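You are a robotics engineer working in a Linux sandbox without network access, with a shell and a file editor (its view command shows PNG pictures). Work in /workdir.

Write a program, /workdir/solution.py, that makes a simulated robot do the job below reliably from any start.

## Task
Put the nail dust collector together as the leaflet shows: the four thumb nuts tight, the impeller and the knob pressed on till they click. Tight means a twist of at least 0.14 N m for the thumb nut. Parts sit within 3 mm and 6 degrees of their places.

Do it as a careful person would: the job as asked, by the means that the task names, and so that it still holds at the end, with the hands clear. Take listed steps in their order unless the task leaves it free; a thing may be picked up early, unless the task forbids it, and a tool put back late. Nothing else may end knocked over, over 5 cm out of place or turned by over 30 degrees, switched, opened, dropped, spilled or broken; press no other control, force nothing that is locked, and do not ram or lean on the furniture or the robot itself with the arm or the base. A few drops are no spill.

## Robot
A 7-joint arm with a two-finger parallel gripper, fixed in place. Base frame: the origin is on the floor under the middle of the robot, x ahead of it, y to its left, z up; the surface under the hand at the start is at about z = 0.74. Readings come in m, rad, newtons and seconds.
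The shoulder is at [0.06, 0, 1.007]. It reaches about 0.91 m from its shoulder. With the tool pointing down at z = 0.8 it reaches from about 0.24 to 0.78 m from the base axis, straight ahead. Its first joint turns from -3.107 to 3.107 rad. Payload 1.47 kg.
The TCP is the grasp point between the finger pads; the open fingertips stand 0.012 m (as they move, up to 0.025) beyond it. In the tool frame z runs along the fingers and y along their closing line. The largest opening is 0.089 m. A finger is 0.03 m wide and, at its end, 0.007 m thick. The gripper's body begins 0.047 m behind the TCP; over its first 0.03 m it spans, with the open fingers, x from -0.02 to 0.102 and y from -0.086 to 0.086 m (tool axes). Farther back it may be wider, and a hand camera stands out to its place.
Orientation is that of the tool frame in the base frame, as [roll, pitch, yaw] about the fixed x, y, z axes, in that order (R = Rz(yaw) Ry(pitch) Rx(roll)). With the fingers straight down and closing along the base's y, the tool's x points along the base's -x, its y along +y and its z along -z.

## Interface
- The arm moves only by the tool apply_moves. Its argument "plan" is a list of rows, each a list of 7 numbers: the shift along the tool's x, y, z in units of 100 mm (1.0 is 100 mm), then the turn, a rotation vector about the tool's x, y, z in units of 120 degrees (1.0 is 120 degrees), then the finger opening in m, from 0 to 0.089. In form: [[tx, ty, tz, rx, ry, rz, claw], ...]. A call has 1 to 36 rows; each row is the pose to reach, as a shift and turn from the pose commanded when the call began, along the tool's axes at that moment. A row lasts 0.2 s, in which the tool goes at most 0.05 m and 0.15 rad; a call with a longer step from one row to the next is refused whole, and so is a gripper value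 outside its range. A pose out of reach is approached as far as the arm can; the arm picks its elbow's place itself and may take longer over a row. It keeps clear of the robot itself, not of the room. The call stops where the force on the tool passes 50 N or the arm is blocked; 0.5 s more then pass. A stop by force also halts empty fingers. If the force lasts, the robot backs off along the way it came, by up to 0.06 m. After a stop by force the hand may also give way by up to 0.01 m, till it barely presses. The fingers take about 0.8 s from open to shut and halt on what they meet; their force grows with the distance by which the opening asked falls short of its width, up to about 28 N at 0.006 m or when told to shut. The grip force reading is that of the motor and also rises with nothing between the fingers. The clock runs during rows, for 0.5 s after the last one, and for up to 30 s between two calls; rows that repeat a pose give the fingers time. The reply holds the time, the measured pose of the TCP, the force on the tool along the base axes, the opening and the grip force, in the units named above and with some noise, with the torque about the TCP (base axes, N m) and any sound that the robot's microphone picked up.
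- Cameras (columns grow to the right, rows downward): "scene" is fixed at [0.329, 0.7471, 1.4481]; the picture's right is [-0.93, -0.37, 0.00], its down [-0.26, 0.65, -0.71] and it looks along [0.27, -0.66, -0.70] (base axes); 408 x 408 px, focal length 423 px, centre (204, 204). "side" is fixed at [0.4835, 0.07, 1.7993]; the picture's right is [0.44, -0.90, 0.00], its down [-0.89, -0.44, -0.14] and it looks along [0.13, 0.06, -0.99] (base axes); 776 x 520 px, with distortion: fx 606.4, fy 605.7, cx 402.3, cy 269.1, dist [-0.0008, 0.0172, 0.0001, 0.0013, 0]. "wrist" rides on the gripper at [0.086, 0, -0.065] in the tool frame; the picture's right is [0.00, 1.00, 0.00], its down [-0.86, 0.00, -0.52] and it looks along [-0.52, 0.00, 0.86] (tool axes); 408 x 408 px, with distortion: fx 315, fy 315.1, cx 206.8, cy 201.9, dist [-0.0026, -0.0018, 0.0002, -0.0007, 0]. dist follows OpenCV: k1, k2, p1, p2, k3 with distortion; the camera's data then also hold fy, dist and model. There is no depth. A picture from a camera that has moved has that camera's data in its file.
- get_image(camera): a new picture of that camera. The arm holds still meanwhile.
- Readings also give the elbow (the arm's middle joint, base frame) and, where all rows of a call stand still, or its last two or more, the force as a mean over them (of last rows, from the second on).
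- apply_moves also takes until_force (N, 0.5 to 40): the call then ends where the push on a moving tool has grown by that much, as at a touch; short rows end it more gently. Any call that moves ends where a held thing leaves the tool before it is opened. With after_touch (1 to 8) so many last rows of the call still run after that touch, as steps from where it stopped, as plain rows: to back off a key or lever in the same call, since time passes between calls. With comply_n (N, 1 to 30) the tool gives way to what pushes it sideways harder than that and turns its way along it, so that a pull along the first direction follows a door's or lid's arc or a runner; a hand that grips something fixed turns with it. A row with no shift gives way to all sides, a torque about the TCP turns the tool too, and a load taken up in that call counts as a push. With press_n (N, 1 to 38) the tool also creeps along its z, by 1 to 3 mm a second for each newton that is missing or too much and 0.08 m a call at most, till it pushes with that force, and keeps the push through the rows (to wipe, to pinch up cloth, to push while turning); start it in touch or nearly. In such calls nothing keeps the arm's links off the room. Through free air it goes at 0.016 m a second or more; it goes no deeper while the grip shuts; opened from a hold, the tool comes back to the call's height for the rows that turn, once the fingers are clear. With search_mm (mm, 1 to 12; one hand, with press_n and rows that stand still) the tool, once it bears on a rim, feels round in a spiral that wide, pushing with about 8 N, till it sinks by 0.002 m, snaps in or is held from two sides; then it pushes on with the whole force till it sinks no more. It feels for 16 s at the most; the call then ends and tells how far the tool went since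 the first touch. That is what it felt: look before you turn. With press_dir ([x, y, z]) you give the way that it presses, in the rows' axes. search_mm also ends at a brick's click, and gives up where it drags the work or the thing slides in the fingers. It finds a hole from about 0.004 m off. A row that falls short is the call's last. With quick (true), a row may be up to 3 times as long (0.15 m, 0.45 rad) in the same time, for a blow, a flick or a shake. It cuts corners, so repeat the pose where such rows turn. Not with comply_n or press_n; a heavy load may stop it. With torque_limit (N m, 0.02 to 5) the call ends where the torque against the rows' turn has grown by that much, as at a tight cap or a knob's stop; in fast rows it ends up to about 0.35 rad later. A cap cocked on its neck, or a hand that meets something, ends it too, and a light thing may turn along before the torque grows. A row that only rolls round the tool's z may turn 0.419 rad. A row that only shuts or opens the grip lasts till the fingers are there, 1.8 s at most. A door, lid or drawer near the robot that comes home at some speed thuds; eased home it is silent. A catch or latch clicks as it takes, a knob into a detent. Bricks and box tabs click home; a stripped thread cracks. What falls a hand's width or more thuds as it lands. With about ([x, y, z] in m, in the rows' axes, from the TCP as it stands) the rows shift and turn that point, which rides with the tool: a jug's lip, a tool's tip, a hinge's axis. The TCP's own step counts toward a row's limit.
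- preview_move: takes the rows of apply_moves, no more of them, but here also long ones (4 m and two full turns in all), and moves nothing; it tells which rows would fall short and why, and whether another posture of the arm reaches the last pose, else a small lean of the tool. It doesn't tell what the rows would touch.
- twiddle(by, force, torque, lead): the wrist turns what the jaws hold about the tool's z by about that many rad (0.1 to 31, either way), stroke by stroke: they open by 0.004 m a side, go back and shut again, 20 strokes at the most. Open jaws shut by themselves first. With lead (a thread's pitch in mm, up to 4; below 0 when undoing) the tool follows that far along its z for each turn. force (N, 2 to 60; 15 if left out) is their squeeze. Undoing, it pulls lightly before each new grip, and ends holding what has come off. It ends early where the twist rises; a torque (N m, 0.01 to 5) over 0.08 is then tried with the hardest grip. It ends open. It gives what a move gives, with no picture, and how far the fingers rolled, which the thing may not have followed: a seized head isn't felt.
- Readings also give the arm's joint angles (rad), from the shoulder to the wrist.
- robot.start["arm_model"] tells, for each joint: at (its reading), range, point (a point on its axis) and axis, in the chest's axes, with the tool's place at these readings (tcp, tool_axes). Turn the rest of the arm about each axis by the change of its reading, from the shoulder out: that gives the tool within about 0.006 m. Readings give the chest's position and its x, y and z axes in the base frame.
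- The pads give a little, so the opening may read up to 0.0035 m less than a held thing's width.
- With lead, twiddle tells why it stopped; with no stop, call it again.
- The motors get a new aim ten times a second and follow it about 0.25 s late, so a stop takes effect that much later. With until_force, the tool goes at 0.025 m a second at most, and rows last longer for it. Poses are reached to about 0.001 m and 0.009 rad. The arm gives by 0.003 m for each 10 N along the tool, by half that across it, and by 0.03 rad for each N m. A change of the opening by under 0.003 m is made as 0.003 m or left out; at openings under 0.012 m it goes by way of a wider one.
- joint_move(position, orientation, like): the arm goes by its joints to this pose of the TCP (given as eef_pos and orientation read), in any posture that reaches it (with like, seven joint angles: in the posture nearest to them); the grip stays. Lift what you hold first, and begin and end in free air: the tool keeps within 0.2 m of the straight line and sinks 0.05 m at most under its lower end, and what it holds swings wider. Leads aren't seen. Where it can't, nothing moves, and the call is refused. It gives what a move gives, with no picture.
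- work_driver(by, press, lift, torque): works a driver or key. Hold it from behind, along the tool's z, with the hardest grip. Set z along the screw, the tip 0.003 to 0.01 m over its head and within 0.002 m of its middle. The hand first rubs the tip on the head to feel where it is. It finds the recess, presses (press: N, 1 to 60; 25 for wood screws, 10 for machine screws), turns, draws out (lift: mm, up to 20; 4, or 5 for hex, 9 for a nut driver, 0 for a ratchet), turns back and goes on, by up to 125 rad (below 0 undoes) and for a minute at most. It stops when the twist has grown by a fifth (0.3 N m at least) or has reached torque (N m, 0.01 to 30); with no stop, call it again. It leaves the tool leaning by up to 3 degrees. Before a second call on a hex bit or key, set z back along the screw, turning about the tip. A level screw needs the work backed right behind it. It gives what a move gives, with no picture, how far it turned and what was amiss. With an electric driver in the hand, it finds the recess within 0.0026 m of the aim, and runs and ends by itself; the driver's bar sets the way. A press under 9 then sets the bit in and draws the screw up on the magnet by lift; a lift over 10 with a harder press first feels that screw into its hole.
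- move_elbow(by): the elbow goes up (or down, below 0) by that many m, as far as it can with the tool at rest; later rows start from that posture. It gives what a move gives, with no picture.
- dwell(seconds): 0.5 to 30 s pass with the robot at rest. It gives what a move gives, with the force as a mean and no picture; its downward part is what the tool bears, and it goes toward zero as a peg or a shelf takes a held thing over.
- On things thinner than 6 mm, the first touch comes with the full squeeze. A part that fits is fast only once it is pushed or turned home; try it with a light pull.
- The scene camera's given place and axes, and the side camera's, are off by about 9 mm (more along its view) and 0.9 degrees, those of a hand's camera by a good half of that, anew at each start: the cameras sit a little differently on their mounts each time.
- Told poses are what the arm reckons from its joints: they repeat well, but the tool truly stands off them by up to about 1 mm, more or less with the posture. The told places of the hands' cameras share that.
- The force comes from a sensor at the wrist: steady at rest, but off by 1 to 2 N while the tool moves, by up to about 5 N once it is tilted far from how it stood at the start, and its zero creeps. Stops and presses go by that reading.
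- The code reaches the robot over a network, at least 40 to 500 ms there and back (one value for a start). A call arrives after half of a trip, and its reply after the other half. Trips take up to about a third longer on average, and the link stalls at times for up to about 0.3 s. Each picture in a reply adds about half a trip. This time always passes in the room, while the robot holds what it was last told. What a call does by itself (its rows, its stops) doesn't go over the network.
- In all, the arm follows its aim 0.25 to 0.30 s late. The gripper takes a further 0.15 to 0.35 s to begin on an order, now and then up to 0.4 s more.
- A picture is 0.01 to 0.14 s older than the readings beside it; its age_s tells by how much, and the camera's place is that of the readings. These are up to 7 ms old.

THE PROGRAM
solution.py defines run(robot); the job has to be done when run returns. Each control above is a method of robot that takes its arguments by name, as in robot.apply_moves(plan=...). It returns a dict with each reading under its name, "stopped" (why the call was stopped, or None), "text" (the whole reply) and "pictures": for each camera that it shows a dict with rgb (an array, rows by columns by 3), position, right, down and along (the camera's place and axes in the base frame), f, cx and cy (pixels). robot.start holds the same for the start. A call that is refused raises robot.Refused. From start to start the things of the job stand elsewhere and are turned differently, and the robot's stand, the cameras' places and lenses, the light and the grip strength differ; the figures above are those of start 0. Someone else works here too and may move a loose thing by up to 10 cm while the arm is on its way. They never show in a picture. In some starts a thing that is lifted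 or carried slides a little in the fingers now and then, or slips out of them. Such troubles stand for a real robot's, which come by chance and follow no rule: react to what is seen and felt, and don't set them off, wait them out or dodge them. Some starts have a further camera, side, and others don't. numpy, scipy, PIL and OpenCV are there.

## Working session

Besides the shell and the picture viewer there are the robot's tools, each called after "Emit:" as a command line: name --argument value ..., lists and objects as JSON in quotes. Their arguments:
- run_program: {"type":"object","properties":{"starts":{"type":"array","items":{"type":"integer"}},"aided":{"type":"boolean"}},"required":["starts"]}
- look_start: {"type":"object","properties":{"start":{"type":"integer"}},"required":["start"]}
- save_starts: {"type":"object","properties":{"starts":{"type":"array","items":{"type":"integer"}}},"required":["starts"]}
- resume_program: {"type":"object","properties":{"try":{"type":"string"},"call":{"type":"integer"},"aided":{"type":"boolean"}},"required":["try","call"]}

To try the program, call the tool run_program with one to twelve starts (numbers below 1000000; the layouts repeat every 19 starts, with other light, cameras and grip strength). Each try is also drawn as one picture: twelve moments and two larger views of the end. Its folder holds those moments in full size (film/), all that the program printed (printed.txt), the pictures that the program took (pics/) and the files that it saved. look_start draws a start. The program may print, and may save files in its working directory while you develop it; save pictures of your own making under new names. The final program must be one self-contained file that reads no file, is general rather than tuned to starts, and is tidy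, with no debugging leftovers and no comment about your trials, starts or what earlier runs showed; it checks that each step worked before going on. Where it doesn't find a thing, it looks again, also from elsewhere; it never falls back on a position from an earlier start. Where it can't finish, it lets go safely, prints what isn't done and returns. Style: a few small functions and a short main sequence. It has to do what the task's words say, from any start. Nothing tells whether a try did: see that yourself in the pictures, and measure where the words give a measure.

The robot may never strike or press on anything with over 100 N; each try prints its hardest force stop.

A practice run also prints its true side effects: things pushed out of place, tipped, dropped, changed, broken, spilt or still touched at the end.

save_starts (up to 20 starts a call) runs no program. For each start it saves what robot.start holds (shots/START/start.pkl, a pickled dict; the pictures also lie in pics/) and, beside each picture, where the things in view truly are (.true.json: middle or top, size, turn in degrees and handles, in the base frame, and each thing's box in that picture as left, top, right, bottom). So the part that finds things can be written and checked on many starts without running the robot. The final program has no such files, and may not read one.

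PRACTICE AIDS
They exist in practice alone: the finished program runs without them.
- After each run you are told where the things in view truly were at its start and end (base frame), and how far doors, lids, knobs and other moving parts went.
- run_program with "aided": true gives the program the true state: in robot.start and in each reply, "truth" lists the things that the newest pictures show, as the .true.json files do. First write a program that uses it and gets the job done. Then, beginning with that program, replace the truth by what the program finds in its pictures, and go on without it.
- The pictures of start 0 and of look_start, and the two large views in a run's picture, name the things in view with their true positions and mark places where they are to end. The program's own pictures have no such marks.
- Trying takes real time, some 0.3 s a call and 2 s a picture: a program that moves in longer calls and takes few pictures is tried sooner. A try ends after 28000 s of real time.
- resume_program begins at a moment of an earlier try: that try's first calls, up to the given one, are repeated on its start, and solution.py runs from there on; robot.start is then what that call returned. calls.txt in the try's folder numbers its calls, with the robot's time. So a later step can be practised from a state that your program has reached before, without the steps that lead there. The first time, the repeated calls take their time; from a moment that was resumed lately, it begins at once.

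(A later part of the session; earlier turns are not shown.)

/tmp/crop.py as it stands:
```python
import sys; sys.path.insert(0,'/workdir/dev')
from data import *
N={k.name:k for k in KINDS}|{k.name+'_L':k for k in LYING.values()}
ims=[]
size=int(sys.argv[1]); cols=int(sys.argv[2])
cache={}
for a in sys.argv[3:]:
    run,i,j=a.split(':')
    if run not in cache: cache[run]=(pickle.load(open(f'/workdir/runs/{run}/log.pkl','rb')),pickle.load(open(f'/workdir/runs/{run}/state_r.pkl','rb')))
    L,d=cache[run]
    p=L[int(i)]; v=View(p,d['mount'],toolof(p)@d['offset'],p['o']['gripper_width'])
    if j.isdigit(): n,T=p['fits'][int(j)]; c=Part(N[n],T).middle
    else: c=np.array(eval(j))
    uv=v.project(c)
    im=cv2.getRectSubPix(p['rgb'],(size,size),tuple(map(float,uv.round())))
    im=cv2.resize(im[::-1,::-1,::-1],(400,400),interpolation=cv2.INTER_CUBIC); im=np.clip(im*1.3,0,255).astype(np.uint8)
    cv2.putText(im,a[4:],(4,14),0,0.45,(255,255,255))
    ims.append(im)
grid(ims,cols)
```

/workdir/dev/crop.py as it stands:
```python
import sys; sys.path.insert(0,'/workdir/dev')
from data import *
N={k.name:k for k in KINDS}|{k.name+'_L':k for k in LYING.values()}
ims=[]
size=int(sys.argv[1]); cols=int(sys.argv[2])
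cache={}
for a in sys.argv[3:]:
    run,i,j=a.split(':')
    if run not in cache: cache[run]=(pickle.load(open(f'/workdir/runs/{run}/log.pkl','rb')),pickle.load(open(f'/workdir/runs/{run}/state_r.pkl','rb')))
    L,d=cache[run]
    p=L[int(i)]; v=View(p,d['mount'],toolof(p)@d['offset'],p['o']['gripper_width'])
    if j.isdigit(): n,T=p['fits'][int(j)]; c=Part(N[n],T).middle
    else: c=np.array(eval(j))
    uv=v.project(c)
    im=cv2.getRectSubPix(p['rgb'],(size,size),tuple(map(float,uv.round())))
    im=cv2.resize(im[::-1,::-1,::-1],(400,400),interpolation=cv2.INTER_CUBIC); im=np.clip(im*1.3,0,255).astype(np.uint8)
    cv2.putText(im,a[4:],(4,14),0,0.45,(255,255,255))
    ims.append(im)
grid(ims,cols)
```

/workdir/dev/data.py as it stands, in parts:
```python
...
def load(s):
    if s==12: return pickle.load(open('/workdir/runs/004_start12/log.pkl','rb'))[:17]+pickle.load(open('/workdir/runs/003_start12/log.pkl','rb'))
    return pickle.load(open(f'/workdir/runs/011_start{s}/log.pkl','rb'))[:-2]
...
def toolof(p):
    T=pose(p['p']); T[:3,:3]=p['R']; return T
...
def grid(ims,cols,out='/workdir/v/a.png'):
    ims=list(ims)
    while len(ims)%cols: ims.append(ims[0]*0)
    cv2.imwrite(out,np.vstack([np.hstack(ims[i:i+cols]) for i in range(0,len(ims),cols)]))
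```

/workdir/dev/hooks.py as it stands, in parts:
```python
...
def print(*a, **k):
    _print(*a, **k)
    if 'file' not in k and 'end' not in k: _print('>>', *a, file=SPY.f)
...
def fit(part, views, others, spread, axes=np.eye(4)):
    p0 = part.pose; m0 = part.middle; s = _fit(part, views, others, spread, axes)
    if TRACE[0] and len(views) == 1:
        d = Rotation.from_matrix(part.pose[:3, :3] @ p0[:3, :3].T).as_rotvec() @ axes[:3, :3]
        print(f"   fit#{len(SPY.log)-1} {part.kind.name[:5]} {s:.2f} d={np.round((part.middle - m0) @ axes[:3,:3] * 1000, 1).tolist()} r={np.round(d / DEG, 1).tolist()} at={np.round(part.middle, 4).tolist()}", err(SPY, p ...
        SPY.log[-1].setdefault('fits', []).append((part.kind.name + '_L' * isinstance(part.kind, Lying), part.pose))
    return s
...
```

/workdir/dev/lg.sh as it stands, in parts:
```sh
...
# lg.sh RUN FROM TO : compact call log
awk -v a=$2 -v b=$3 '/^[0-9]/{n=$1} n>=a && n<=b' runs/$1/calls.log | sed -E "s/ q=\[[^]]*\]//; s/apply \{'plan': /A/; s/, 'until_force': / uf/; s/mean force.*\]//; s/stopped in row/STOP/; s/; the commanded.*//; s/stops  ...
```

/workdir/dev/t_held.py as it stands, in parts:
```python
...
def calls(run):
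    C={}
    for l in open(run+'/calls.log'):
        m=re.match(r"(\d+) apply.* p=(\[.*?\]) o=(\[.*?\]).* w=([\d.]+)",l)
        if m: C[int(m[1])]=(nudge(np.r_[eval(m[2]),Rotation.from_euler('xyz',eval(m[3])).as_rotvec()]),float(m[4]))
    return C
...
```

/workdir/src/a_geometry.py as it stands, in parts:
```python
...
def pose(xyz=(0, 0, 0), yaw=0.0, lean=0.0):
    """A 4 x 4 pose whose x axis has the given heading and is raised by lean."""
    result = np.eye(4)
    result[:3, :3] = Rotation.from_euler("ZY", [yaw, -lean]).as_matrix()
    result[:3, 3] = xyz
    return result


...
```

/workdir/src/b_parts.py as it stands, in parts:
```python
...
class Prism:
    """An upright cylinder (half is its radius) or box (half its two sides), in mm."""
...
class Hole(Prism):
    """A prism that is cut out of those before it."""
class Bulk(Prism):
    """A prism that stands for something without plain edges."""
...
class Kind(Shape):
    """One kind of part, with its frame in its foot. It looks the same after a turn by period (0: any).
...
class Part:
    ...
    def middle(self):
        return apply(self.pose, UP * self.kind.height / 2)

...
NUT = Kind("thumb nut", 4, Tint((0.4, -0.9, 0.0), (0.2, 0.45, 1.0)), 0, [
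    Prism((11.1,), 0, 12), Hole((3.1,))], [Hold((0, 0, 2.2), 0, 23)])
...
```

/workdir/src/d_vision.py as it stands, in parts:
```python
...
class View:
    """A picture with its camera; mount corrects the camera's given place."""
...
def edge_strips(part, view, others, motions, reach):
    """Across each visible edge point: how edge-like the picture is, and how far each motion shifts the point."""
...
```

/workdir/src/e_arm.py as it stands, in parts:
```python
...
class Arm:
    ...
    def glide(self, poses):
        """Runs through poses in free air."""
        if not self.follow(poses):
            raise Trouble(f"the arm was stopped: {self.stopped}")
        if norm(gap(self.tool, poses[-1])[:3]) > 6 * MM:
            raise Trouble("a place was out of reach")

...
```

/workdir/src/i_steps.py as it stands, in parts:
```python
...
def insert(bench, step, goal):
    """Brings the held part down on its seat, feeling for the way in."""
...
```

```bash
cd /workdir; for f in runs/01[7-9]*/calls.log; do awk -v f=$f '/^[0-9]+ apply/{ if ($0 ~ /held thing left/) print f, "\n  ", prev, "\n  ", $0; prev=$0}' $f; done | sed -E "s/ q=\[[^]]*\]//; s/apply \{'plan': /A/; s/ T=\[[^]]*\]//; s/ F=\[[^]]*\]//; s/, /,/g; s/: the held.*//" | cut -c1-150 | head -60
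```

```text
runs/017_start10/calls.log 
   24 A1} t=86.6 p=[0.5279,0.1688,0.7753] o=[3.138,-0.002,0.26] w=0.0148 mean force: [-0.24,-0.23,-0.06] 
   25 A18} t=89.0 p=[0.5356,0.1692,0.8942] o=[3.14,-0.002,0.26] w=0.0 heard: thud / stopped in row 10
runs/017_start5/calls.log 
   46 A1} t=134.7 p=[0.5885,0.2884,0.7758] o=[-3.141,-0.176,1.572] w=0.014 mean force: [0.03,-0.02,0.39] 
   47 A19} t=136.2 p=[0.5888,0.2879,0.8358] o=[3.14,-0.176,1.572] w=0.0 stopped in row 5
runs/018_start10/calls.log 
   68 A1} t=169.9 p=[0.5261,0.0502,0.775] o=[3.14,0.0,-0.002] w=0.0145 mean force: [-0.13,-0.24,-0.02] 
   69 A18} t=174.1 p=[0.6275,0.1615,0.8941] o=[-3.141,-0.002,0.266] w=0.0 heard: thud / stopped in row 18
runs/018_start5/calls.log 
   190 A1} t=505.6 p=[0.5465,0.4177,0.7887] o=[3.14,0.0,0.789] w=0.0325 mean force: [0.42,0.26,0.39] 
   191 A24} t=507.3 p=[0.547,0.4176,0.8543] o=[3.14,0.0,0.789] w=0.0 stopped in row 5
runs/019_start0/calls.log 
   21 A1} t=74.5 p=[0.5863,0.1455,0.7771] o=[3.14,-0.178,1.831] w=0.0151 mean force: [-0.1,0.02,0.48] 
   22 A27} t=79.7 p=[0.7378,0.161,0.8916] o=[-3.136,-0.174,0.461] w=0.0 heard: thud / stopped in row 23
runs/019_start0/calls.log 
   153 A1} t=486.7 p=[0.5326,0.0979,0.7754] o=[-3.14,0.002,0.262] w=0.0241 mean force: [-0.2,-0.08,0.4] 
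   154 A15} t=488.5 p=[0.5324,0.0981,0.8532] o=[-3.141,0.002,0.262] w=0.0 stopped in row 6
runs/019_start10/calls.log 
   38 A1} t=104.6 p=[0.5391,0.0979,0.775] o=[-3.14,0.0,0.262] w=0.0148 mean force: [-0.19,-0.39,-0.13] 
   39 A13} t=108.0 p=[0.628,0.0791,0.8934] o=[-3.14,0.002,0.26] w=0.0 stopped in row 13
runs/019_start10/calls.log 
   380 A1} t=1193.6 p=[0.5891,0.4166,0.8394] o=[3.134,-0.004,-1.421] w=0.0513 mean force: [-0.43,-0.63,0.49] 
   381 A30} t=1195.1 p=[0.5889,0.4166,0.9036] o=[3.138,0.002,-1.421] w=0.0 stopped in row 5
runs/019_start10/calls.log 
   399 A1} t=1264.9 p=[0.5916,0.4135,0.8386] o=[-3.136,0.002,-1.422] w=0.0513 mean force: [-0.39,-0.47,0.42] 
   400 A29} t=1266.5 p=[0.5918,0.4133,0.9138] o=[-3.135,0.002,-1.423] w=0.0351 stopped in row 6
runs/019_start10/calls.log 
   437 A1} t=1370.3 p=[0.6889,-0.1338,0.7805] o=[3.138,0.005,0.0] w=0.0061 mean force: [-0.17,0.01,0.2] 
   438 A25} t=1371.6 p=[0.6886,-0.1338,0.8412] o=[3.138,0.0,0.0] w=0.0 stopped in row 5
runs/019_start10/calls.log 
   481 A1} t=1481.6 p=[0.5328,-0.0336,0.7755] o=[-3.14,0.002,0.0] w=0.0244 mean force: [-0.06,-0.25,0.3] 
   482 A16} t=1484.3 p=[0.5471,-0.0263,0.9052] o=[3.141,0.0,-0.004] w=0.0 heard: thud / stopped in row 11
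runs/019_start3/calls.log 
   164 A1} t=558.6 p=[0.5191,0.3521,0.7767] o=[3.139,-0.17,-0.523] w=0.0151 mean force: [-0.17,-0.28,0.29] 
   165 A25} t=563.2 p=[0.6592,0.2726,0.8916] o=[3.14,-0.171,-0.239] w=0.0 heard: thud / stopped in row 18
```

```bash
cd /workdir; for s in 1 3 4 6 7 10; do echo "--- $s"; grep "^==\|^>>" runs/019_start$s/calls.log | cut -c1-70 | sed 's/ t=.*//; s/>> Setback: //; s/the arm was stopped: //' | tr '\n' '|' | cut -c1-1500; echo; done
```

```text
--- 1
== r call 15|DEV DROP.|== 0 call 57|DEV DROP.|== 1 call 113|DEV DROP.|== 2 call 147|DEV DROP.|== 3 call 166|DEV DROP.|stopped in row 22: the arm was blocke|stopped in row 23: the arm was blocke|stopped in row 22: the arm was blocke|>> FAILED 4|>> end call 210 real 1033|

--- 3
== r call 25|DEV DROP.|== 0 call 79|DEV DROP.|== 1 call 123|DEV DROP.|the sleeve was not gripped.|stopped in row 18: the held thing lef|== 2 call 196|DEV DROP.|== 3 call 228|DEV DROP.|== 4 call 260|DEV DROP.|the thumb nut is not where it was.|a place was out of reach.|a place was out of reach.|>> FAILED 5|a place was out of reach.|a place was out of reach.|a place was out of reach.|a place was out of reach.|>> end call 332 real 1427|

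--- 4
== r call 15|DEV DROP.|== 0 call 47|DEV DROP.|== 1 call 66|DEV DROP.|== 2 call 85|DEV DROP.|== 3 call 117|DEV DROP.|== 4 call 149|the rows must be a list of 1 to 36 entries.|== 5 call 181|DEV DROP.|the thumb nut is out of reach.|the thumb nut is out of reach.|the thumb nut is out of reach.|>> FAILED 6|>> end call 254 real 993|

--- 6
== r call 15|DEV DROP.|== 0 call 69|DEV DROP.|== 1 call 112|DEV DROP.|== 2 call 155|DEV DROP.|the sleeve is out of reach.|the sleeve is out of reach.|the sleeve is out of reach.|>> FAILED 3|>> end call 194 real 837|

--- 7
== r call 15|DEV DROP.|== 0 call 34|DEV DROP.|== 1 call 66|DEV DROP.|== 2 call 98|DEV DROP.|== 3 call 117|DEV DROP.|== 4 call 149|the rows must be a list of 1 to 36 entries.|== 5 call 182|DEV DROP.|== 6 call 201|== 7 call 214|== 8 call 227|DEV DROP.|== 9 call 267|>> end call 271 real 1066|

--- 10
== r call 15|== 0 call 33|stopped in row 13: the held thing lef|== 1 call 100|== 2 call 118|== 3 call 131|== 4 call 144|== 5 call 193|== 6 call 242|== 7 call 291|a place was out of reach.|== 8 call 354|== 9 call 375|stopped in row 5: the held thing left|stopped in row 6: the held thing left|== 10 call 432|stopped in row 5: the held thing left|== 11 call 463|== 12 call 476|stopped in row 11: the held thing lef|something is in the hand's way.|something is in the hand's way.|something is in the hand's way.|>> FAILED 13|>> end call 553 real 3574|
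```

```bash
cd /workdir; awk '/^[0-9]/{n=$1} n>=167 && n<=182' runs/019_start1/calls.log | sed -E "s/apply \{'plan': /A/; s/ T=\[[^]]*\]//; s/, /,/g" | cut -c1-260 | head -30; echo; awk '/^[0-9]/{n=$1} n>=273 && n<=312' runs/019_start3/calls.log | grep -v PIC | sed -E "s/apply \{'plan': /A/; s/ T=\[[^]]*\]//; s/ F=\[[^]]*\]//; s/, /,/g" | cut -c1-260 | head -40
```

```text
167 A20} t=463.3 p=[0.4361,0.6028,0.8907] o=[3.135,-0.178,0.955] F=[0.0,-0.3,0.2] w=0.0884 q=[0.984,0.794,0.056,1.157,-0.068,1.016,0.096] 
168 PIC 48
   fit#48 fan f 0.94 d=[0.2,-0.8,-0.5] r=[0.5,0.3,0.1] at=[0.4335,0.6004,0.7587] truth[0.435,0.6,0.76] y-95.0 t0
169 A1} t=466.2 p=[0.4358,0.6026,0.8908] o=[3.137,-0.175,0.955] F=[-0.1,-0.3,0.4] w=0.0139 q=[0.983,0.796,0.058,1.152,-0.066,1.023,0.094] mean force: [-0.01,-0.22,0.29]
170 A25,'until_force': 5} t=472.2 p=[0.4358,0.6012,0.7829] o=[3.137,-0.175,0.955] F=[-0.5,-0.4,1.5] w=0.0139 q=[0.979,0.923,0.056,1.248,-0.082,0.799,0.106] 
171 A1} t=473.9 p=[0.4356,0.6012,0.7829] o=[3.138,-0.173,0.955] F=[-0.6,-0.1,0.5] w=0.006 q=[0.979,0.923,0.056,1.248,-0.08,0.801,0.106] mean force: [-0.45,-0.12,1.05]
173 A27} t=480.2 p=[0.5534,0.4592,0.8971] o=[3.14,-0.176,1.004] F=[-0.2,0.0,0.0] w=0.0 q=[0.695,0.635,0.058,1.401,0.012,0.934,-0.272] mean force: [-0.17,0.05,0.08]
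>> Setback: the arm was stopped: DEV DROP.
174 A3} t=481.8 p=[0.5534,0.4592,0.8971] o=[3.14,-0.176,1.004] F=[-0.2,0.1,0.0] w=0.0 q=[0.695,0.635,0.058,1.401,0.012,0.934,-0.272] mean force: [-0.17,0.04,0.07]
175 A1} t=482.9 p=[0.5534,0.4592,0.8971] o=[3.14,-0.176,1.004] F=[-0.1,0.1,0.2] w=0.0 q=[0.695,0.635,0.058,1.401,0.012,0.934,-0.272] mean force: [-0.17,0.04,0.06]
176 A28} t=490.4 p=[0.544,0.0407,1.0901] o=[3.141,-0.434,0.089] F=[0.0,0.3,0.3] w=0.0887 q=[0.286,-0.309,-0.178,2.154,-0.079,0.859,0.052] 
177 PIC 49
178 A20} t=495.9 p=[0.5441,0.2997,1.0904] o=[3.141,-0.433,0.557] F=[-0.1,0.0,0.4] w=0.0887 q=[0.503,-0.021,0.051,1.868,0.003,0.864,-0.005] 
179 PIC 50
180 A15} t=500.4 p=[0.5059,0.5348,1.0842] o=[3.14,-0.606,0.876] F=[-0.1,-0.1,0.2] w=0.0887 q=[0.764,0.326,0.133,1.538,-0.07,0.675,0.042] 
181 PIC 51
182 A30} t=510.0 p=[0.3453,0.0665,0.9094] o=[-3.14,-0.003,1.124] F=[-0.2,-0.2,0.3] w=0.0887 q=[0.29,-0.559,-0.063,2.723,-0.035,0.977,-0.867] 

274 A15} t=882.3 p=[0.6102,0.4404,1.0844] o=[3.138,-0.609,0.674] w=0.0884 q=[0.429,0.367,0.3,1.494,-0.176,0.689,0.105] 
276 A18} t=888.7 p=[0.8342,0.2344,0.8915] o=[-3.14,-0.441,0.297] w=0.0884 q=[0.239,1.093,0.134,0.742,-0.141,0.871,0.044] 
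278 A14} t=893.4 p=[0.8056,0.1841,0.8925] o=[3.14,-0.956,0.818] w=0.0884 q=[-0.506,1.052,0.939,1.529,-0.098,0.154,-0.913] 
   inspect#84 thumb nut at [0.86,0.244,0.748] -> None 0s
280 A20} t=899.5 p=[0.3857,0.1624,0.89] o=[3.14,-0.002,1.462] w=0.0884 q=[-1.721,0.415,2.208,2.522,-0.421,0.918,-0.667] 
282 A13} t=903.9 p=[0.3747,0.0594,0.8913] o=[3.14,-0.962,1.459] w=0.0884 q=[-2.131,1.246,1.62,2.737,-0.398,0.841,-1.396] 
   inspect#86 thumb nut at [0.382,0.14,0.748] -> None 0s
284 A31} t=912.2 p=[0.3829,0.4446,0.8919] o=[-3.138,0.0,0.444] w=0.0884 q=[-1.573,-0.428,2.424,1.82,0.33,1.014,0.276] 
286 A13} t=916.6 p=[0.2895,0.4001,0.8918] o=[3.14,-0.962,0.447] w=0.0884 q=[-0.951,0.161,2.206,2.595,-1.801,0.752,2.307] 
   inspect#88 thumb nut at [0.362,0.436,0.748] -> Lying [0.3315,0.5041,0.8617] y151 t0 truth[0.533,0.287,0.754] y-90.0 t0 0s
288 A36} t=925.9 p=[0.3232,0.5099,0.9147] o=[-3.14,-0.007,2.613] w=0.0884 q=[0.147,0.901,1.36,1.618,-0.89,1.374,-0.991] 
289 A2} t=927.4 p=[0.3241,0.5101,0.9149] o=[3.136,0.0,2.63] w=0.0884 q=[0.145,0.899,1.361,1.623,-0.897,1.37,-1.004] 
   fit#89 thumb 0.18 d=[0.7,-0.8,0.0] r=[0.0,0.1,-0.2] at=[0.3322,0.5033,0.8617] truth[0.533,0.287,0.754] y-90.0 t0
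>> Setback: the thumb nut is not where it was.
291 A3} t=929.8 p=[0.3241,0.5101,0.9146] o=[3.136,0.0,2.63] w=0.0884 q=[0.145,0.899,1.36,1.623,-0.897,1.37,-1.004] mean force: [-0.04,0.48,0.22]
292 A1} t=931.0 p=[0.3241,0.5101,0.9146] o=[3.136,0.0,2.63] w=0.0884 q=[0.145,0.899,1.36,1.623,-0.897,1.37,-1.004] mean force: [-0.06,0.49,0.23]
293 A36} t=939.2 p=[0.6555,0.0224,1.0707] o=[3.14,-0.38,0.223] w=0.0884 q=[-1.194,0.475,1.464,1.716,-0.538,1.016,0.147] 
294 A10} t=942.2 p=[0.6544,-0.0608,1.0907] o=[3.141,-0.436,-0.1] w=0.0884 q=[-1.368,0.375,1.471,1.737,-0.517,0.963,0.323] 
296 A18} t=947.6 p=[0.6551,0.1973,1.0898] o=[3.136,-0.435,0.319] w=0.0884 q=[-0.735,0.482,1.335,1.599,-0.632,1.03,0.375] 
298 A15} t=952.5 p=[0.6097,0.4402,1.0842] o=[3.138,-0.611,0.679] w=0.0884 q=[-0.168,0.651,1.19,1.452,-0.866,0.876,0.457] 
300 A18} t=959.1 p=[0.8342,0.234,0.8915] o=[3.14,-0.442,0.302] w=0.0884 q=[0.014,1.218,0.833,0.693,-0.885,1.004,0.248] 
302 A14} t=963.6 p=[0.8057,0.184,0.8923] o=[3.14,-0.958,0.822] w=0.0884 q=[-0.651,1.332,1.218,1.449,-0.983,0.319,-0.346] 
   inspect#94 thumb nut at [0.86,0.244,0.748] -> None 0s
304 A20} t=969.9 p=[0.3871,0.1661,0.8917] o=[-3.138,-0.003,1.459] w=0.0884 q=[-1.333,0.785,1.916,2.464,-0.808,1.155,-0.353] 
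306 A13} t=974.3 p=[0.376,0.0606,0.892] o=[3.136,-0.96,1.466] w=0.0884 q=[-2.103,1.628,1.564,2.691,-0.792,1.049,-1.084] 
   inspect#96 thumb nut at [0.384,0.142,0.748] -> None 0s
308 A31} t=982.6 p=[0.3837,0.4453,0.8908] o=[-3.14,0.002,0.445] w=0.0884 q=[0.005,0.663,1.15,1.789,-0.663,1.14,0.93] 
310 A13} t=987.6 p=[0.2888,0.3997,0.8918] o=[3.136,-0.956,0.445] w=0.0884 q=[0.267,-0.154,0.944,2.58,-1.728,0.52,2.358] 
   inspect#98 thumb nut at [0.362,0.436,0.748] -> None 0s
312 A36} t=996.9 p=[0.5297,0.0022,1.0668] o=[-3.138,-0.501,0.709] w=0.0884 q=[-0.822,0.257,0.747,1.531,-2.925,-1.086,2.241] 
```

```bash
cd /workdir; awk '/^[0-9]/{n=$1} n>=183 && n<=192' runs/019_start1/calls.log | sed -E "s/apply \{'plan': /A/; s/ T=\[[^]]*\]//; s/, /,/g" | cut -c1-330 | head -30; python - <<'EOF'
import sys; sys.path.insert(0,'/workdir/dev')
from data import *
ims=[]
for run,idx in (('019_start3',(83,84)),('019_start1',(51,)),('019_start10',(115,116)),('019_start6',(45,46)),('019_start4',(74,))):
    L=pickle.load(open(f'/workdir/runs/{run}/log.pkl','rb'))
    for i in idx:
        im=np.ascontiguousarray(np.clip(L[i]['rgb'][::-1,::-1,::-1]*1.2,0,255).astype(np.uint8)); cv2.putText(im,f'{run} {i}',(3,400),0,.5,(0,255,255)); ims.append(im)
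grid(ims,4)
EOF
```

```text
183 PIC 52
184 A22} t=515.9 p=[0.2791,-0.0661,0.8914] o=[3.14,-0.946,1.14] F=[0.1,0.4,0.3] w=0.0887 q=[0.101,-0.915,-1.236,2.855,0.033,1.103,-1.922] the wrist leant on something,up to 40 N / stopped in row 22: the arm was blocked; the commanded pose is now the measured one
>> Setback: the arm was stopped: stopped in row 22: the arm was blocked; the commanded pose is now the measured one.
185 A3} t=517.4 p=[0.2791,-0.0661,0.8914] o=[3.14,-0.946,1.14] F=[0.1,0.2,0.4] w=0.0887 q=[0.101,-0.915,-1.236,2.855,0.033,1.103,-1.922] mean force: [0.1,0.22,0.35] / the wrist leant on something,up to 10 N
186 A1} t=518.5 p=[0.2791,-0.0661,0.8914] o=[3.14,-0.946,1.14] F=[0.2,0.2,0.4] w=0.0887 q=[0.101,-0.915,-1.236,2.855,0.033,1.103,-1.922] the wrist leant on something,up to 9 N
187 A20} t=523.4 p=[0.5436,0.0386,1.0903] o=[-3.14,-0.436,0.087] F=[-0.1,0.0,0.2] w=0.0887 q=[-0.038,-0.309,0.103,2.159,0.056,0.855,-0.049] the wrist leant on something,up to 17 N
188 PIC 53
189 A20} t=528.9 p=[0.5446,0.3007,1.0889] o=[3.136,-0.437,0.555] F=[0.0,0.0,0.2] w=0.0887 q=[0.194,-0.021,0.36,1.871,0.003,0.853,0.0] 
190 PIC 54
191 A15} t=533.4 p=[0.5067,0.5342,1.0851] o=[3.138,-0.609,0.876] F=[-0.3,0.0,0.0] w=0.0887 q=[0.482,0.354,0.473,1.534,-0.258,0.689,0.154] 
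192 PIC 55
```

View /workdir/v/a.png

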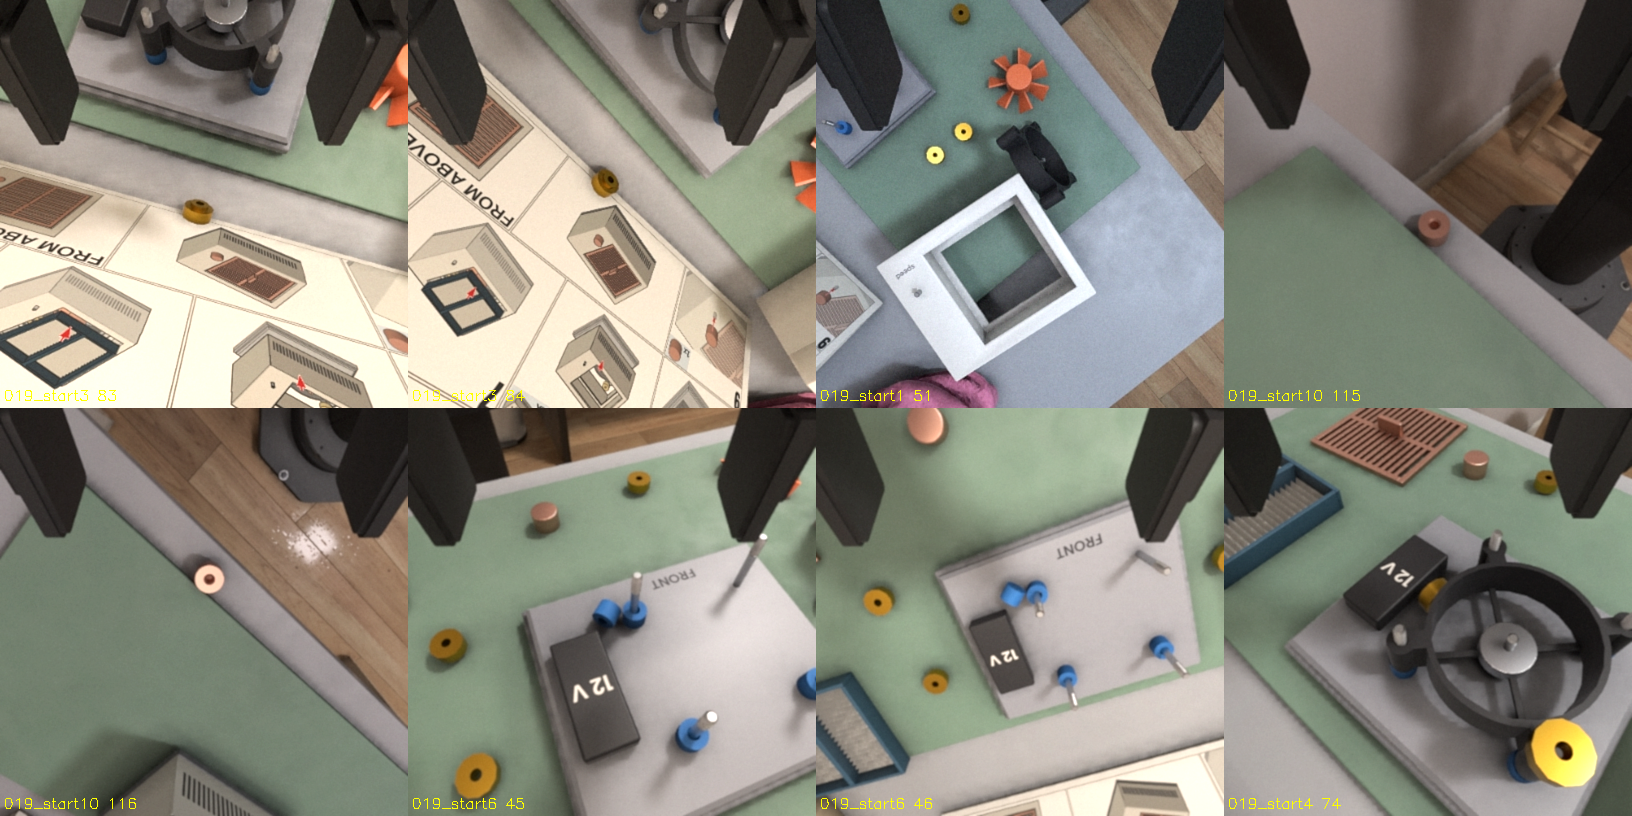

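```bash
cd /workdir
cp -r src /tmp/src_019
cat > /tmp/t1.py <<'EOF'
import sys; sys.path.insert(0,'/workdir/dev')
from data import *
def views(run,idx):
    L=pickle.load(open(f'/workdir/runs/{run}/log.pkl','rb')); d=pickle.load(open(f'/workdir/runs/{run}/state_r.pkl','rb'))
    out=[]
    for i in idx:
        p=L[i]; v=View(p,d['mount'],toolof(p)@d['offset'],p['o']['gripper_width']); v.rgb=p['rgb']; out.append(v)
    return out,d
def resid(part,vs):
    reach=np.arange(-3,3.1,.5); tot=[]
    for v in vs:
        s,_=edge_strips(part,v,[],[np.eye(4)],reach)
        tot.append((s/(s+3))[:,6])
    return np.concatenate(tot).mean()
vs,d=views('019_start0',[45,46,47,48])
L=pickle.load(open('/workdir/runs/019_start0/log.pkl','rb'))
for r in (6.6,7,7.4):
  for h in (2,2.5,3,3.5):
    k=Kind('n',1,NUT.tint,0,[Prism((11.1,),0,12-h),Prism((r,),0,12),Hole((3.1,))])
    sc=[]
    for v,i in zip(vs,[45,46,47,48]):
        p=Part(k,L[i]['fits'][0][1]); s=fit(p,[v],[],(.7,.7,1,0,0,0)); sc.append((s,resid(p,[v]),p.middle[2]-Part(k,L[i]['fits'][0][1]).middle[2]))
    print(r,h,np.round(np.mean(sc,0),4))
vs,d=views('019_start10',[115,116,121,122])
for r in (3,3.5,4,4.5):
  for R in (11.4,11.7,12):
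    k=Kind('n',1,NUT.tint,0,[Prism((R,),16,17),Bulk((12,),0,16),Hole((r,),low=8)])
    p=Part(k,pose((.4226,-.1057,.7405))); s=fit(p,vs,[],(1,1,1.5,0,0,0)); print(r,R,round(s,2),round(resid(p,vs),3),p.middle.round(4))
EOF
python /tmp/t1.py
```

```text
6.6 2 [ 0.7102  0.6214 -0.0013]
6.6 2.5 [ 7.703e-01  6.798e-01 -7.000e-04]
6.6 3 [ 0.7955  0.7161 -0.    ]
6.6 3.5 [0.754  0.7132 0.0008]
7 2 [5.686e-01 6.119e-01 2.000e-04]
7 2.5 [ 8.363e-01  7.116e-01 -7.000e-04]
7 3 [0.8761 0.7428 0.    ]
7 3.5 [8.946e-01 7.497e-01 6.000e-04]
7.4 2 [4.866e-01 5.480e-01 2.000e-04]
7.4 2.5 [ 7.214e-01  6.502e-01 -4.000e-04]
7.4 3 [ 0.7569  0.6825 -0.    ]
7.4 3.5 [8.023e-01 6.928e-01 5.000e-04]
3 11.4 0.78 0.803 [ 0.4222 -0.1063  0.7478]
3 11.7 0.78 0.803 [ 0.4223 -0.1061  0.7487]
3 12 0.72 0.786 [ 0.4224 -0.106   0.7485]
3.5 11.4 0.82 0.803 [ 0.4222 -0.1062  0.7477]
3.5 11.7 0.87 0.796 [ 0.4223 -0.1061  0.7487]
3.5 12 0.86 0.78 [ 0.4224 -0.106   0.7485]
4 11.4 0.86 0.77 [ 0.4222 -0.1061  0.7482]
4 11.7 0.87 0.771 [ 0.4223 -0.1061  0.7488]
4 12 0.81 0.74 [ 0.4223 -0.106   0.7487]
4.5 11.4 0.88 0.776 [ 0.4222 -0.1061  0.7486]
4.5 11.7 0.89 0.79 [ 0.4223 -0.1061  0.7489]
4.5 12 0.84 0.762 [ 0.4223 -0.1061  0.7488]
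```

```bash
cd /workdir; python - <<'EOF'
import re,glob,numpy as np
for s in (2,9,14,12,0,10,3,6,7):
    Q=[];N=[]
    for l in open(f'runs/019_start{s}/calls.log'):
        m=re.match(r'(\d+) \w+ .* q=\[([^\]]*)\]',l)
        if m: Q.append(eval(m[2])); N.append(int(m[1]))
    Q=np.array(Q); N=np.array(N)
    print(s,'min',Q.min(0).round(2),'max',Q.max(0).round(2),'n|q3|>.7',(abs(Q[:,2])>.7).sum(),'>1',(abs(Q[:,2])>1).sum(),N[abs(Q[:,2])>1][:8])
EOF
grep -c "leant" runs/019_*/calls.log; grep -h "leant" runs/01[78]*/calls.log | head -3 | cut -c1-300
```

```text
2 min [-0.57 -0.2  -1.16  0.61 -1.08  0.05 -2.13] max [1.43 1.28 0.92 2.07 0.37 1.46 2.2 ] n|q3|>.7 18 >1 2 [438 440]
9 min [-0.93 -0.21 -0.59  0.57 -1.54  0.43 -2.17] max [0.86 1.34 1.38 2.13 0.09 1.51 2.29] n|q3|>.7 55 >1 9 [248 250 251 252 254 299 305 342]
14 min [-0.27 -0.21 -0.48  0.45 -0.34  0.58 -2.22] max [0.95 1.18 0.67 2.22 0.19 1.49 2.28] n|q3|>.7 0 >1 0 []
12 min [-2.65 -0.98 -0.98  1.23 -1.77 -0.16 -2.42] max [0.7  1.39 2.37 2.9  1.68 1.4  2.34] n|q3|>.7 127 >1 96 [255 306 326 330 332 348 350 352]
0 min [-1.04 -0.21 -0.32  0.67 -1.76  0.39 -2.34] max [0.63 1.09 1.02 2.7  1.73 1.42 2.34] n|q3|>.7 33 >1 1 [196]
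10 min [-1.34 -1.81 -2.47  0.79 -2.5   0.02 -2.46] max [3.05 1.51 1.56 2.66 1.56 1.78 2.35] n|q3|>.7 100 >1 96 [331 393 395 397 398 399 400 401]
3 min [-2.13 -0.43 -1.57  0.4  -2.94 -1.62 -2.23] max [2.   1.66 2.42 2.74 1.49 1.47 3.  ] n|q3|>.7 107 >1 55 [24 26 28 29 30 35 37 39]
6 min [-0.95 -0.19 -0.58  0.81 -1.74  0.47 -2.31] max [0.78 1.26 1.27 2.57 1.78 1.43 2.29] n|q3|>.7 25 >1 12 [ 94  95  96  97  98  99 130 137]
7 min [-0.61 -0.2  -1.15  0.76 -1.77  0.21 -2.38] max [1.44 0.99 0.78 2.52 1.76 1.52 2.33] n|q3|>.7 8 >1 1 [84]
runs/019_start0/calls.log:0
runs/019_start1/calls.log:10
runs/019_start10/calls.log:0
runs/019_start12/calls.log:0
runs/019_start14/calls.log:0
runs/019_start2/calls.log:0
runs/019_start3/calls.log:0
runs/019_start4/calls.log:0
runs/019_start6/calls.log:0
runs/019_start7/calls.log:0
runs/019_start9/calls.log:0
```

```bash
cd /workdir; grep -n "^>>" runs/019_start9/calls.log runs/019_start2/calls.log | head; for n in $(grep -n "^>> Set" runs/019_start9/calls.log | cut -d: -f1); do sed -n "$((n-9)),${n}p" runs/019_start9/calls.log | sed -E "s/apply \{'plan': /A/; s/ T=\[[^]]*\]//; s/, /,/g; s/; the commanded.*//" | cut -c1-230; echo; done; n=$(grep -n "^>> Set" runs/019_start2/calls.log | cut -d: -f1); sed -n "$((n-22)),${n}p" runs/019_start2/calls.log | sed -E "s/apply \{'plan': /A/; s/ T=\[[^]]*\]//;s/ q=\[[^]]*\]//; s/, /,/g; s/: the force on.*//" | cut -c1-170
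```

```text
runs/019_start9/calls.log:338:>> Setback: the thumb nut does not sit right.
runs/019_start9/calls.log:413:>> Setback: a place was out of reach.
runs/019_start9/calls.log:601:>> end call 416 real 3168
runs/019_start2/calls.log:605:>> Setback: the knob does not sit right.
runs/019_start2/calls.log:631:>> end call 450 real 3334
229 A21} t=812.8 p=[0.7511,0.2298,0.8356] o=[3.138,-0.438,1.632] F=[-0.7,-0.9,0.4] w=0.0319 q=[-0.056,1.15,0.599,0.833,-0.117,1.168,-1.391] 
230 A21,'torque_limit': 0.2} t=816.9 p=[0.7541,0.2281,0.8367] o=[3.141,-0.445,0.023] F=[-1.0,-0.9,0.6] w=0.0224 q=[0.449,0.78,-0.141,1.457,-0.101,0.489,0.426] stopped in row 15: the torque grew by the amount asked
231 A13} t=820.5 p=[0.7506,0.2292,0.8374] o=[3.136,-0.436,1.635] F=[-0.8,-0.6,0.7] w=0.0316 q=[-0.059,1.145,0.6,0.84,-0.119,1.168,-1.393] 
232 A21,'torque_limit': 0.2} t=822.1 p=[0.7525,0.2292,0.8364] o=[3.14,-0.435,1.56] F=[-1.3,-1.2,1.0] w=0.0224 q=[-0.072,1.114,0.59,0.906,-0.11,1.105,-1.323] stopped in row 3: the torque grew by the amount asked
233 A1} t=823.2 p=[0.7525,0.2292,0.8364] o=[3.14,-0.435,1.56] F=[-0.7,-0.6,0.6] w=0.0316 q=[-0.072,1.112,0.59,0.908,-0.11,1.105,-1.325] mean force: [-0.97,-0.75,0.5]
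234 A6} t=825.0 p=[0.7523,0.2297,0.872] o=[3.138,-0.435,1.562] F=[-0.8,-0.5,0.8] w=0.0316 q=[-0.061,1.08,0.595,0.859,-0.103,1.176,-1.307] 
235 PIC 41
   fit#41 base 0.84 d=[-2.2,-1.8,-0.6] r=[0.0,0.0,-1.4] at=[0.7119,0.2501,0.781] truth[0.713,0.251,0.782] y-92.0 t0
   fit#41 thumb 0.19 d=[-0.2,-0.4,0.7] r=[0.0,0.0,0.0] at=[0.7551,0.2281,0.8114] truth[0.753,0.227,0.811] y88.0 t0
>> Setback: the thumb nut does not sit right.

286 A21} t=991.7 p=[0.6701,0.3083,0.8323] o=[3.14,-0.002,1.784] F=[-0.9,-0.5,0.1] w=0.0328 q=[0.038,1.077,0.85,1.047,-0.757,1.3,-1.004] 
287 A21,'torque_limit': 0.2} t=997.0 p=[0.669,0.314,0.8316] o=[3.138,0.005,-0.839] F=[-6.1,2.3,0.9] w=0.0235 q=[0.204,0.981,0.504,1.04,-0.438,1.22,1.503] 
288 A21} t=1002.8 p=[0.6704,0.3079,0.832] o=[3.137,0.009,1.777] F=[-0.9,-0.5,0.1] w=0.0325 q=[0.033,1.084,0.871,1.047,-0.785,1.309,-0.986] 
289 A21,'torque_limit': 0.2} t=1008.2 p=[0.6685,0.3141,0.8314] o=[3.14,0.007,-0.839] F=[-6.4,2.0,1.4] w=0.0224 q=[0.204,0.977,0.501,1.047,-0.433,1.215,1.503] 
290 A21} t=1013.8 p=[0.6699,0.308,0.8329] o=[-3.141,0.005,1.777] F=[-1.1,-0.5,0.0] w=0.0325 q=[0.047,1.072,0.836,1.042,-0.745,1.302,-1.002] 
291 A21,'torque_limit': 0.2} t=1019.2 p=[0.6684,0.3146,0.8306] o=[3.138,0.003,-0.836] F=[-6.5,3.1,1.2] w=0.0235 q=[0.215,0.977,0.485,1.045,-0.422,1.213,1.496] 
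292 A21} t=1024.8 p=[0.6699,0.3078,0.8325] o=[3.135,0.0,1.775] F=[-0.9,-0.3,-0.1] w=0.0325 q=[0.04,1.061,0.829,1.063,-0.738,1.285,-0.998] 
293 A21,'torque_limit': 0.2} t=1030.2 p=[0.668,0.3159,0.8319] o=[-3.14,0.011,-0.833] F=[-4.5,5.4,0.6] w=0.0241 q=[0.211,0.974,0.487,1.049,-0.415,1.21,1.491] 
294 A21} t=1035.8 p=[0.6717,0.3033,0.8309] o=[3.138,0.009,1.772] F=[-0.8,-0.2,0.0] w=0.0319 q=[0.033,1.075,0.85,1.052,-0.766,1.302,-0.993] 
>> Setback: a place was out of reach.

   fit#64 knob 0.97 d=[0.3,-0.2,-0.0] r=[0.0,0.0,0.0] at=[0.6334,0.1624,0.7562] truth[0.632,0.162,0.756] y-134.0 t0
417 A1} t=1300.4 p=[0.6329,0.1613,0.9059] o=[-3.14,-0.181,-0.78] F=[0.3,-0.7,-0.3] w=0.0333 mean force: [0.34,-0.72,-0.36]
418 A30,'until_force': 5} t=1307.1 p=[0.6338,0.1617,0.7777] o=[-3.14,-0.171,-0.789] F=[0.4,-0.4,-0.4] w=0.0333 
419 A1} t=1308.7 p=[0.6337,0.1617,0.7776] o=[-3.14,-0.171,-0.789] F=[0.5,-0.4,-0.3] w=0.0237 mean force: [0.43,-0.38,-0.27]
420 A22} t=1313.8 p=[0.7356,0.234,0.9065] o=[3.13,-0.178,0.239] F=[0.2,-0.8,-0.9] w=0.0237 
421 PIC 65
   fit#65 knob 0.97 d=[0.4,-0.1,0.2] r=[0.0,0.0,0.0] at=[0.7352,0.2343,0.8853] truth[0.735,0.234,0.886] y-75.0 t1
   fit#65 knob 0.97 d=[0.4,-0.0,0.5] r=[0.0,0.0,0.0] at=[0.7352,0.2344,0.8856] truth[0.735,0.234,0.886] y-75.0 t1
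   fit#65 knob 0.97 d=[0.4,-0.0,0.5] r=[0.0,0.0,0.0] at=[0.7352,0.2344,0.8856] truth[0.735,0.234,0.886] y-75.0 t1
   fit#65 cover 1.00 d=[-0.3,-0.1,-0.1] r=[-0.0,0.0,0.1] at=[0.7675,0.3023,0.8112] truth[0.767,0.302,0.811] y-92.0 t0
422 A2,'until_force': 5} t=1315.4 p=[0.7363,0.233,0.9029] o=[3.13,-0.178,0.239] F=[0.5,-0.5,-0.8] w=0.0237 
423 PIC 66
   fit#66 knob 0.97 d=[0.0,-0.2,0.4] r=[0.0,0.0,0.0] at=[0.736,0.2332,0.8821] truth[0.735,0.233,0.882] y-75.0 t1
   fit#66 knob 0.97 d=[0.4,-0.1,1.0] r=[0.0,0.0,0.0] at=[0.7363,0.2333,0.8826] truth[0.735,0.233,0.882] y-75.0 t1
   fit#66 knob 0.97 d=[0.4,-0.1,1.0] r=[0.0,0.0,0.0] at=[0.7363,0.2333,0.8826] truth[0.735,0.233,0.882] y-75.0 t1
   fit#66 cover 0.98 d=[-0.1,-0.2,-0.0] r=[0.0,0.0,-0.0] at=[0.7673,0.3021,0.8111] truth[0.767,0.302,0.811] y-92.0 t0
424 A23,'until_force': 3} t=1320.2 p=[0.7357,0.2331,0.8839] o=[3.13,-0.178,0.239] F=[0.3,-0.2,0.5] w=0.0237 stopped in row 19
425 A1} t=1321.6 p=[0.7357,0.2331,0.8838] o=[3.13,-0.178,0.239] F=[0.4,-0.4,-0.3] w=0.0328 mean force: [0.37,-0.32,-0.13]
426 A6} t=1323.5 p=[0.7357,0.2331,0.9195] o=[3.13,-0.178,0.239] F=[0.2,-0.6,-0.3] w=0.0328 
427 PIC 67
   fit#67 cover 0.82 d=[0.3,-0.2,0.0] r=[0.0,0.0,-0.0] at=[0.7676,0.3019,0.8112] truth[0.767,0.302,0.811] y-92.0 t0
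   fit#67 knob 0.96 d=[1.0,-0.0,1.2] r=[0.0,0.0,0.0] at=[0.7364,0.2332,0.8643] truth[0.735,0.233,0.863] y-75.0 t0
>> Setback: the knob does not sit right.
```

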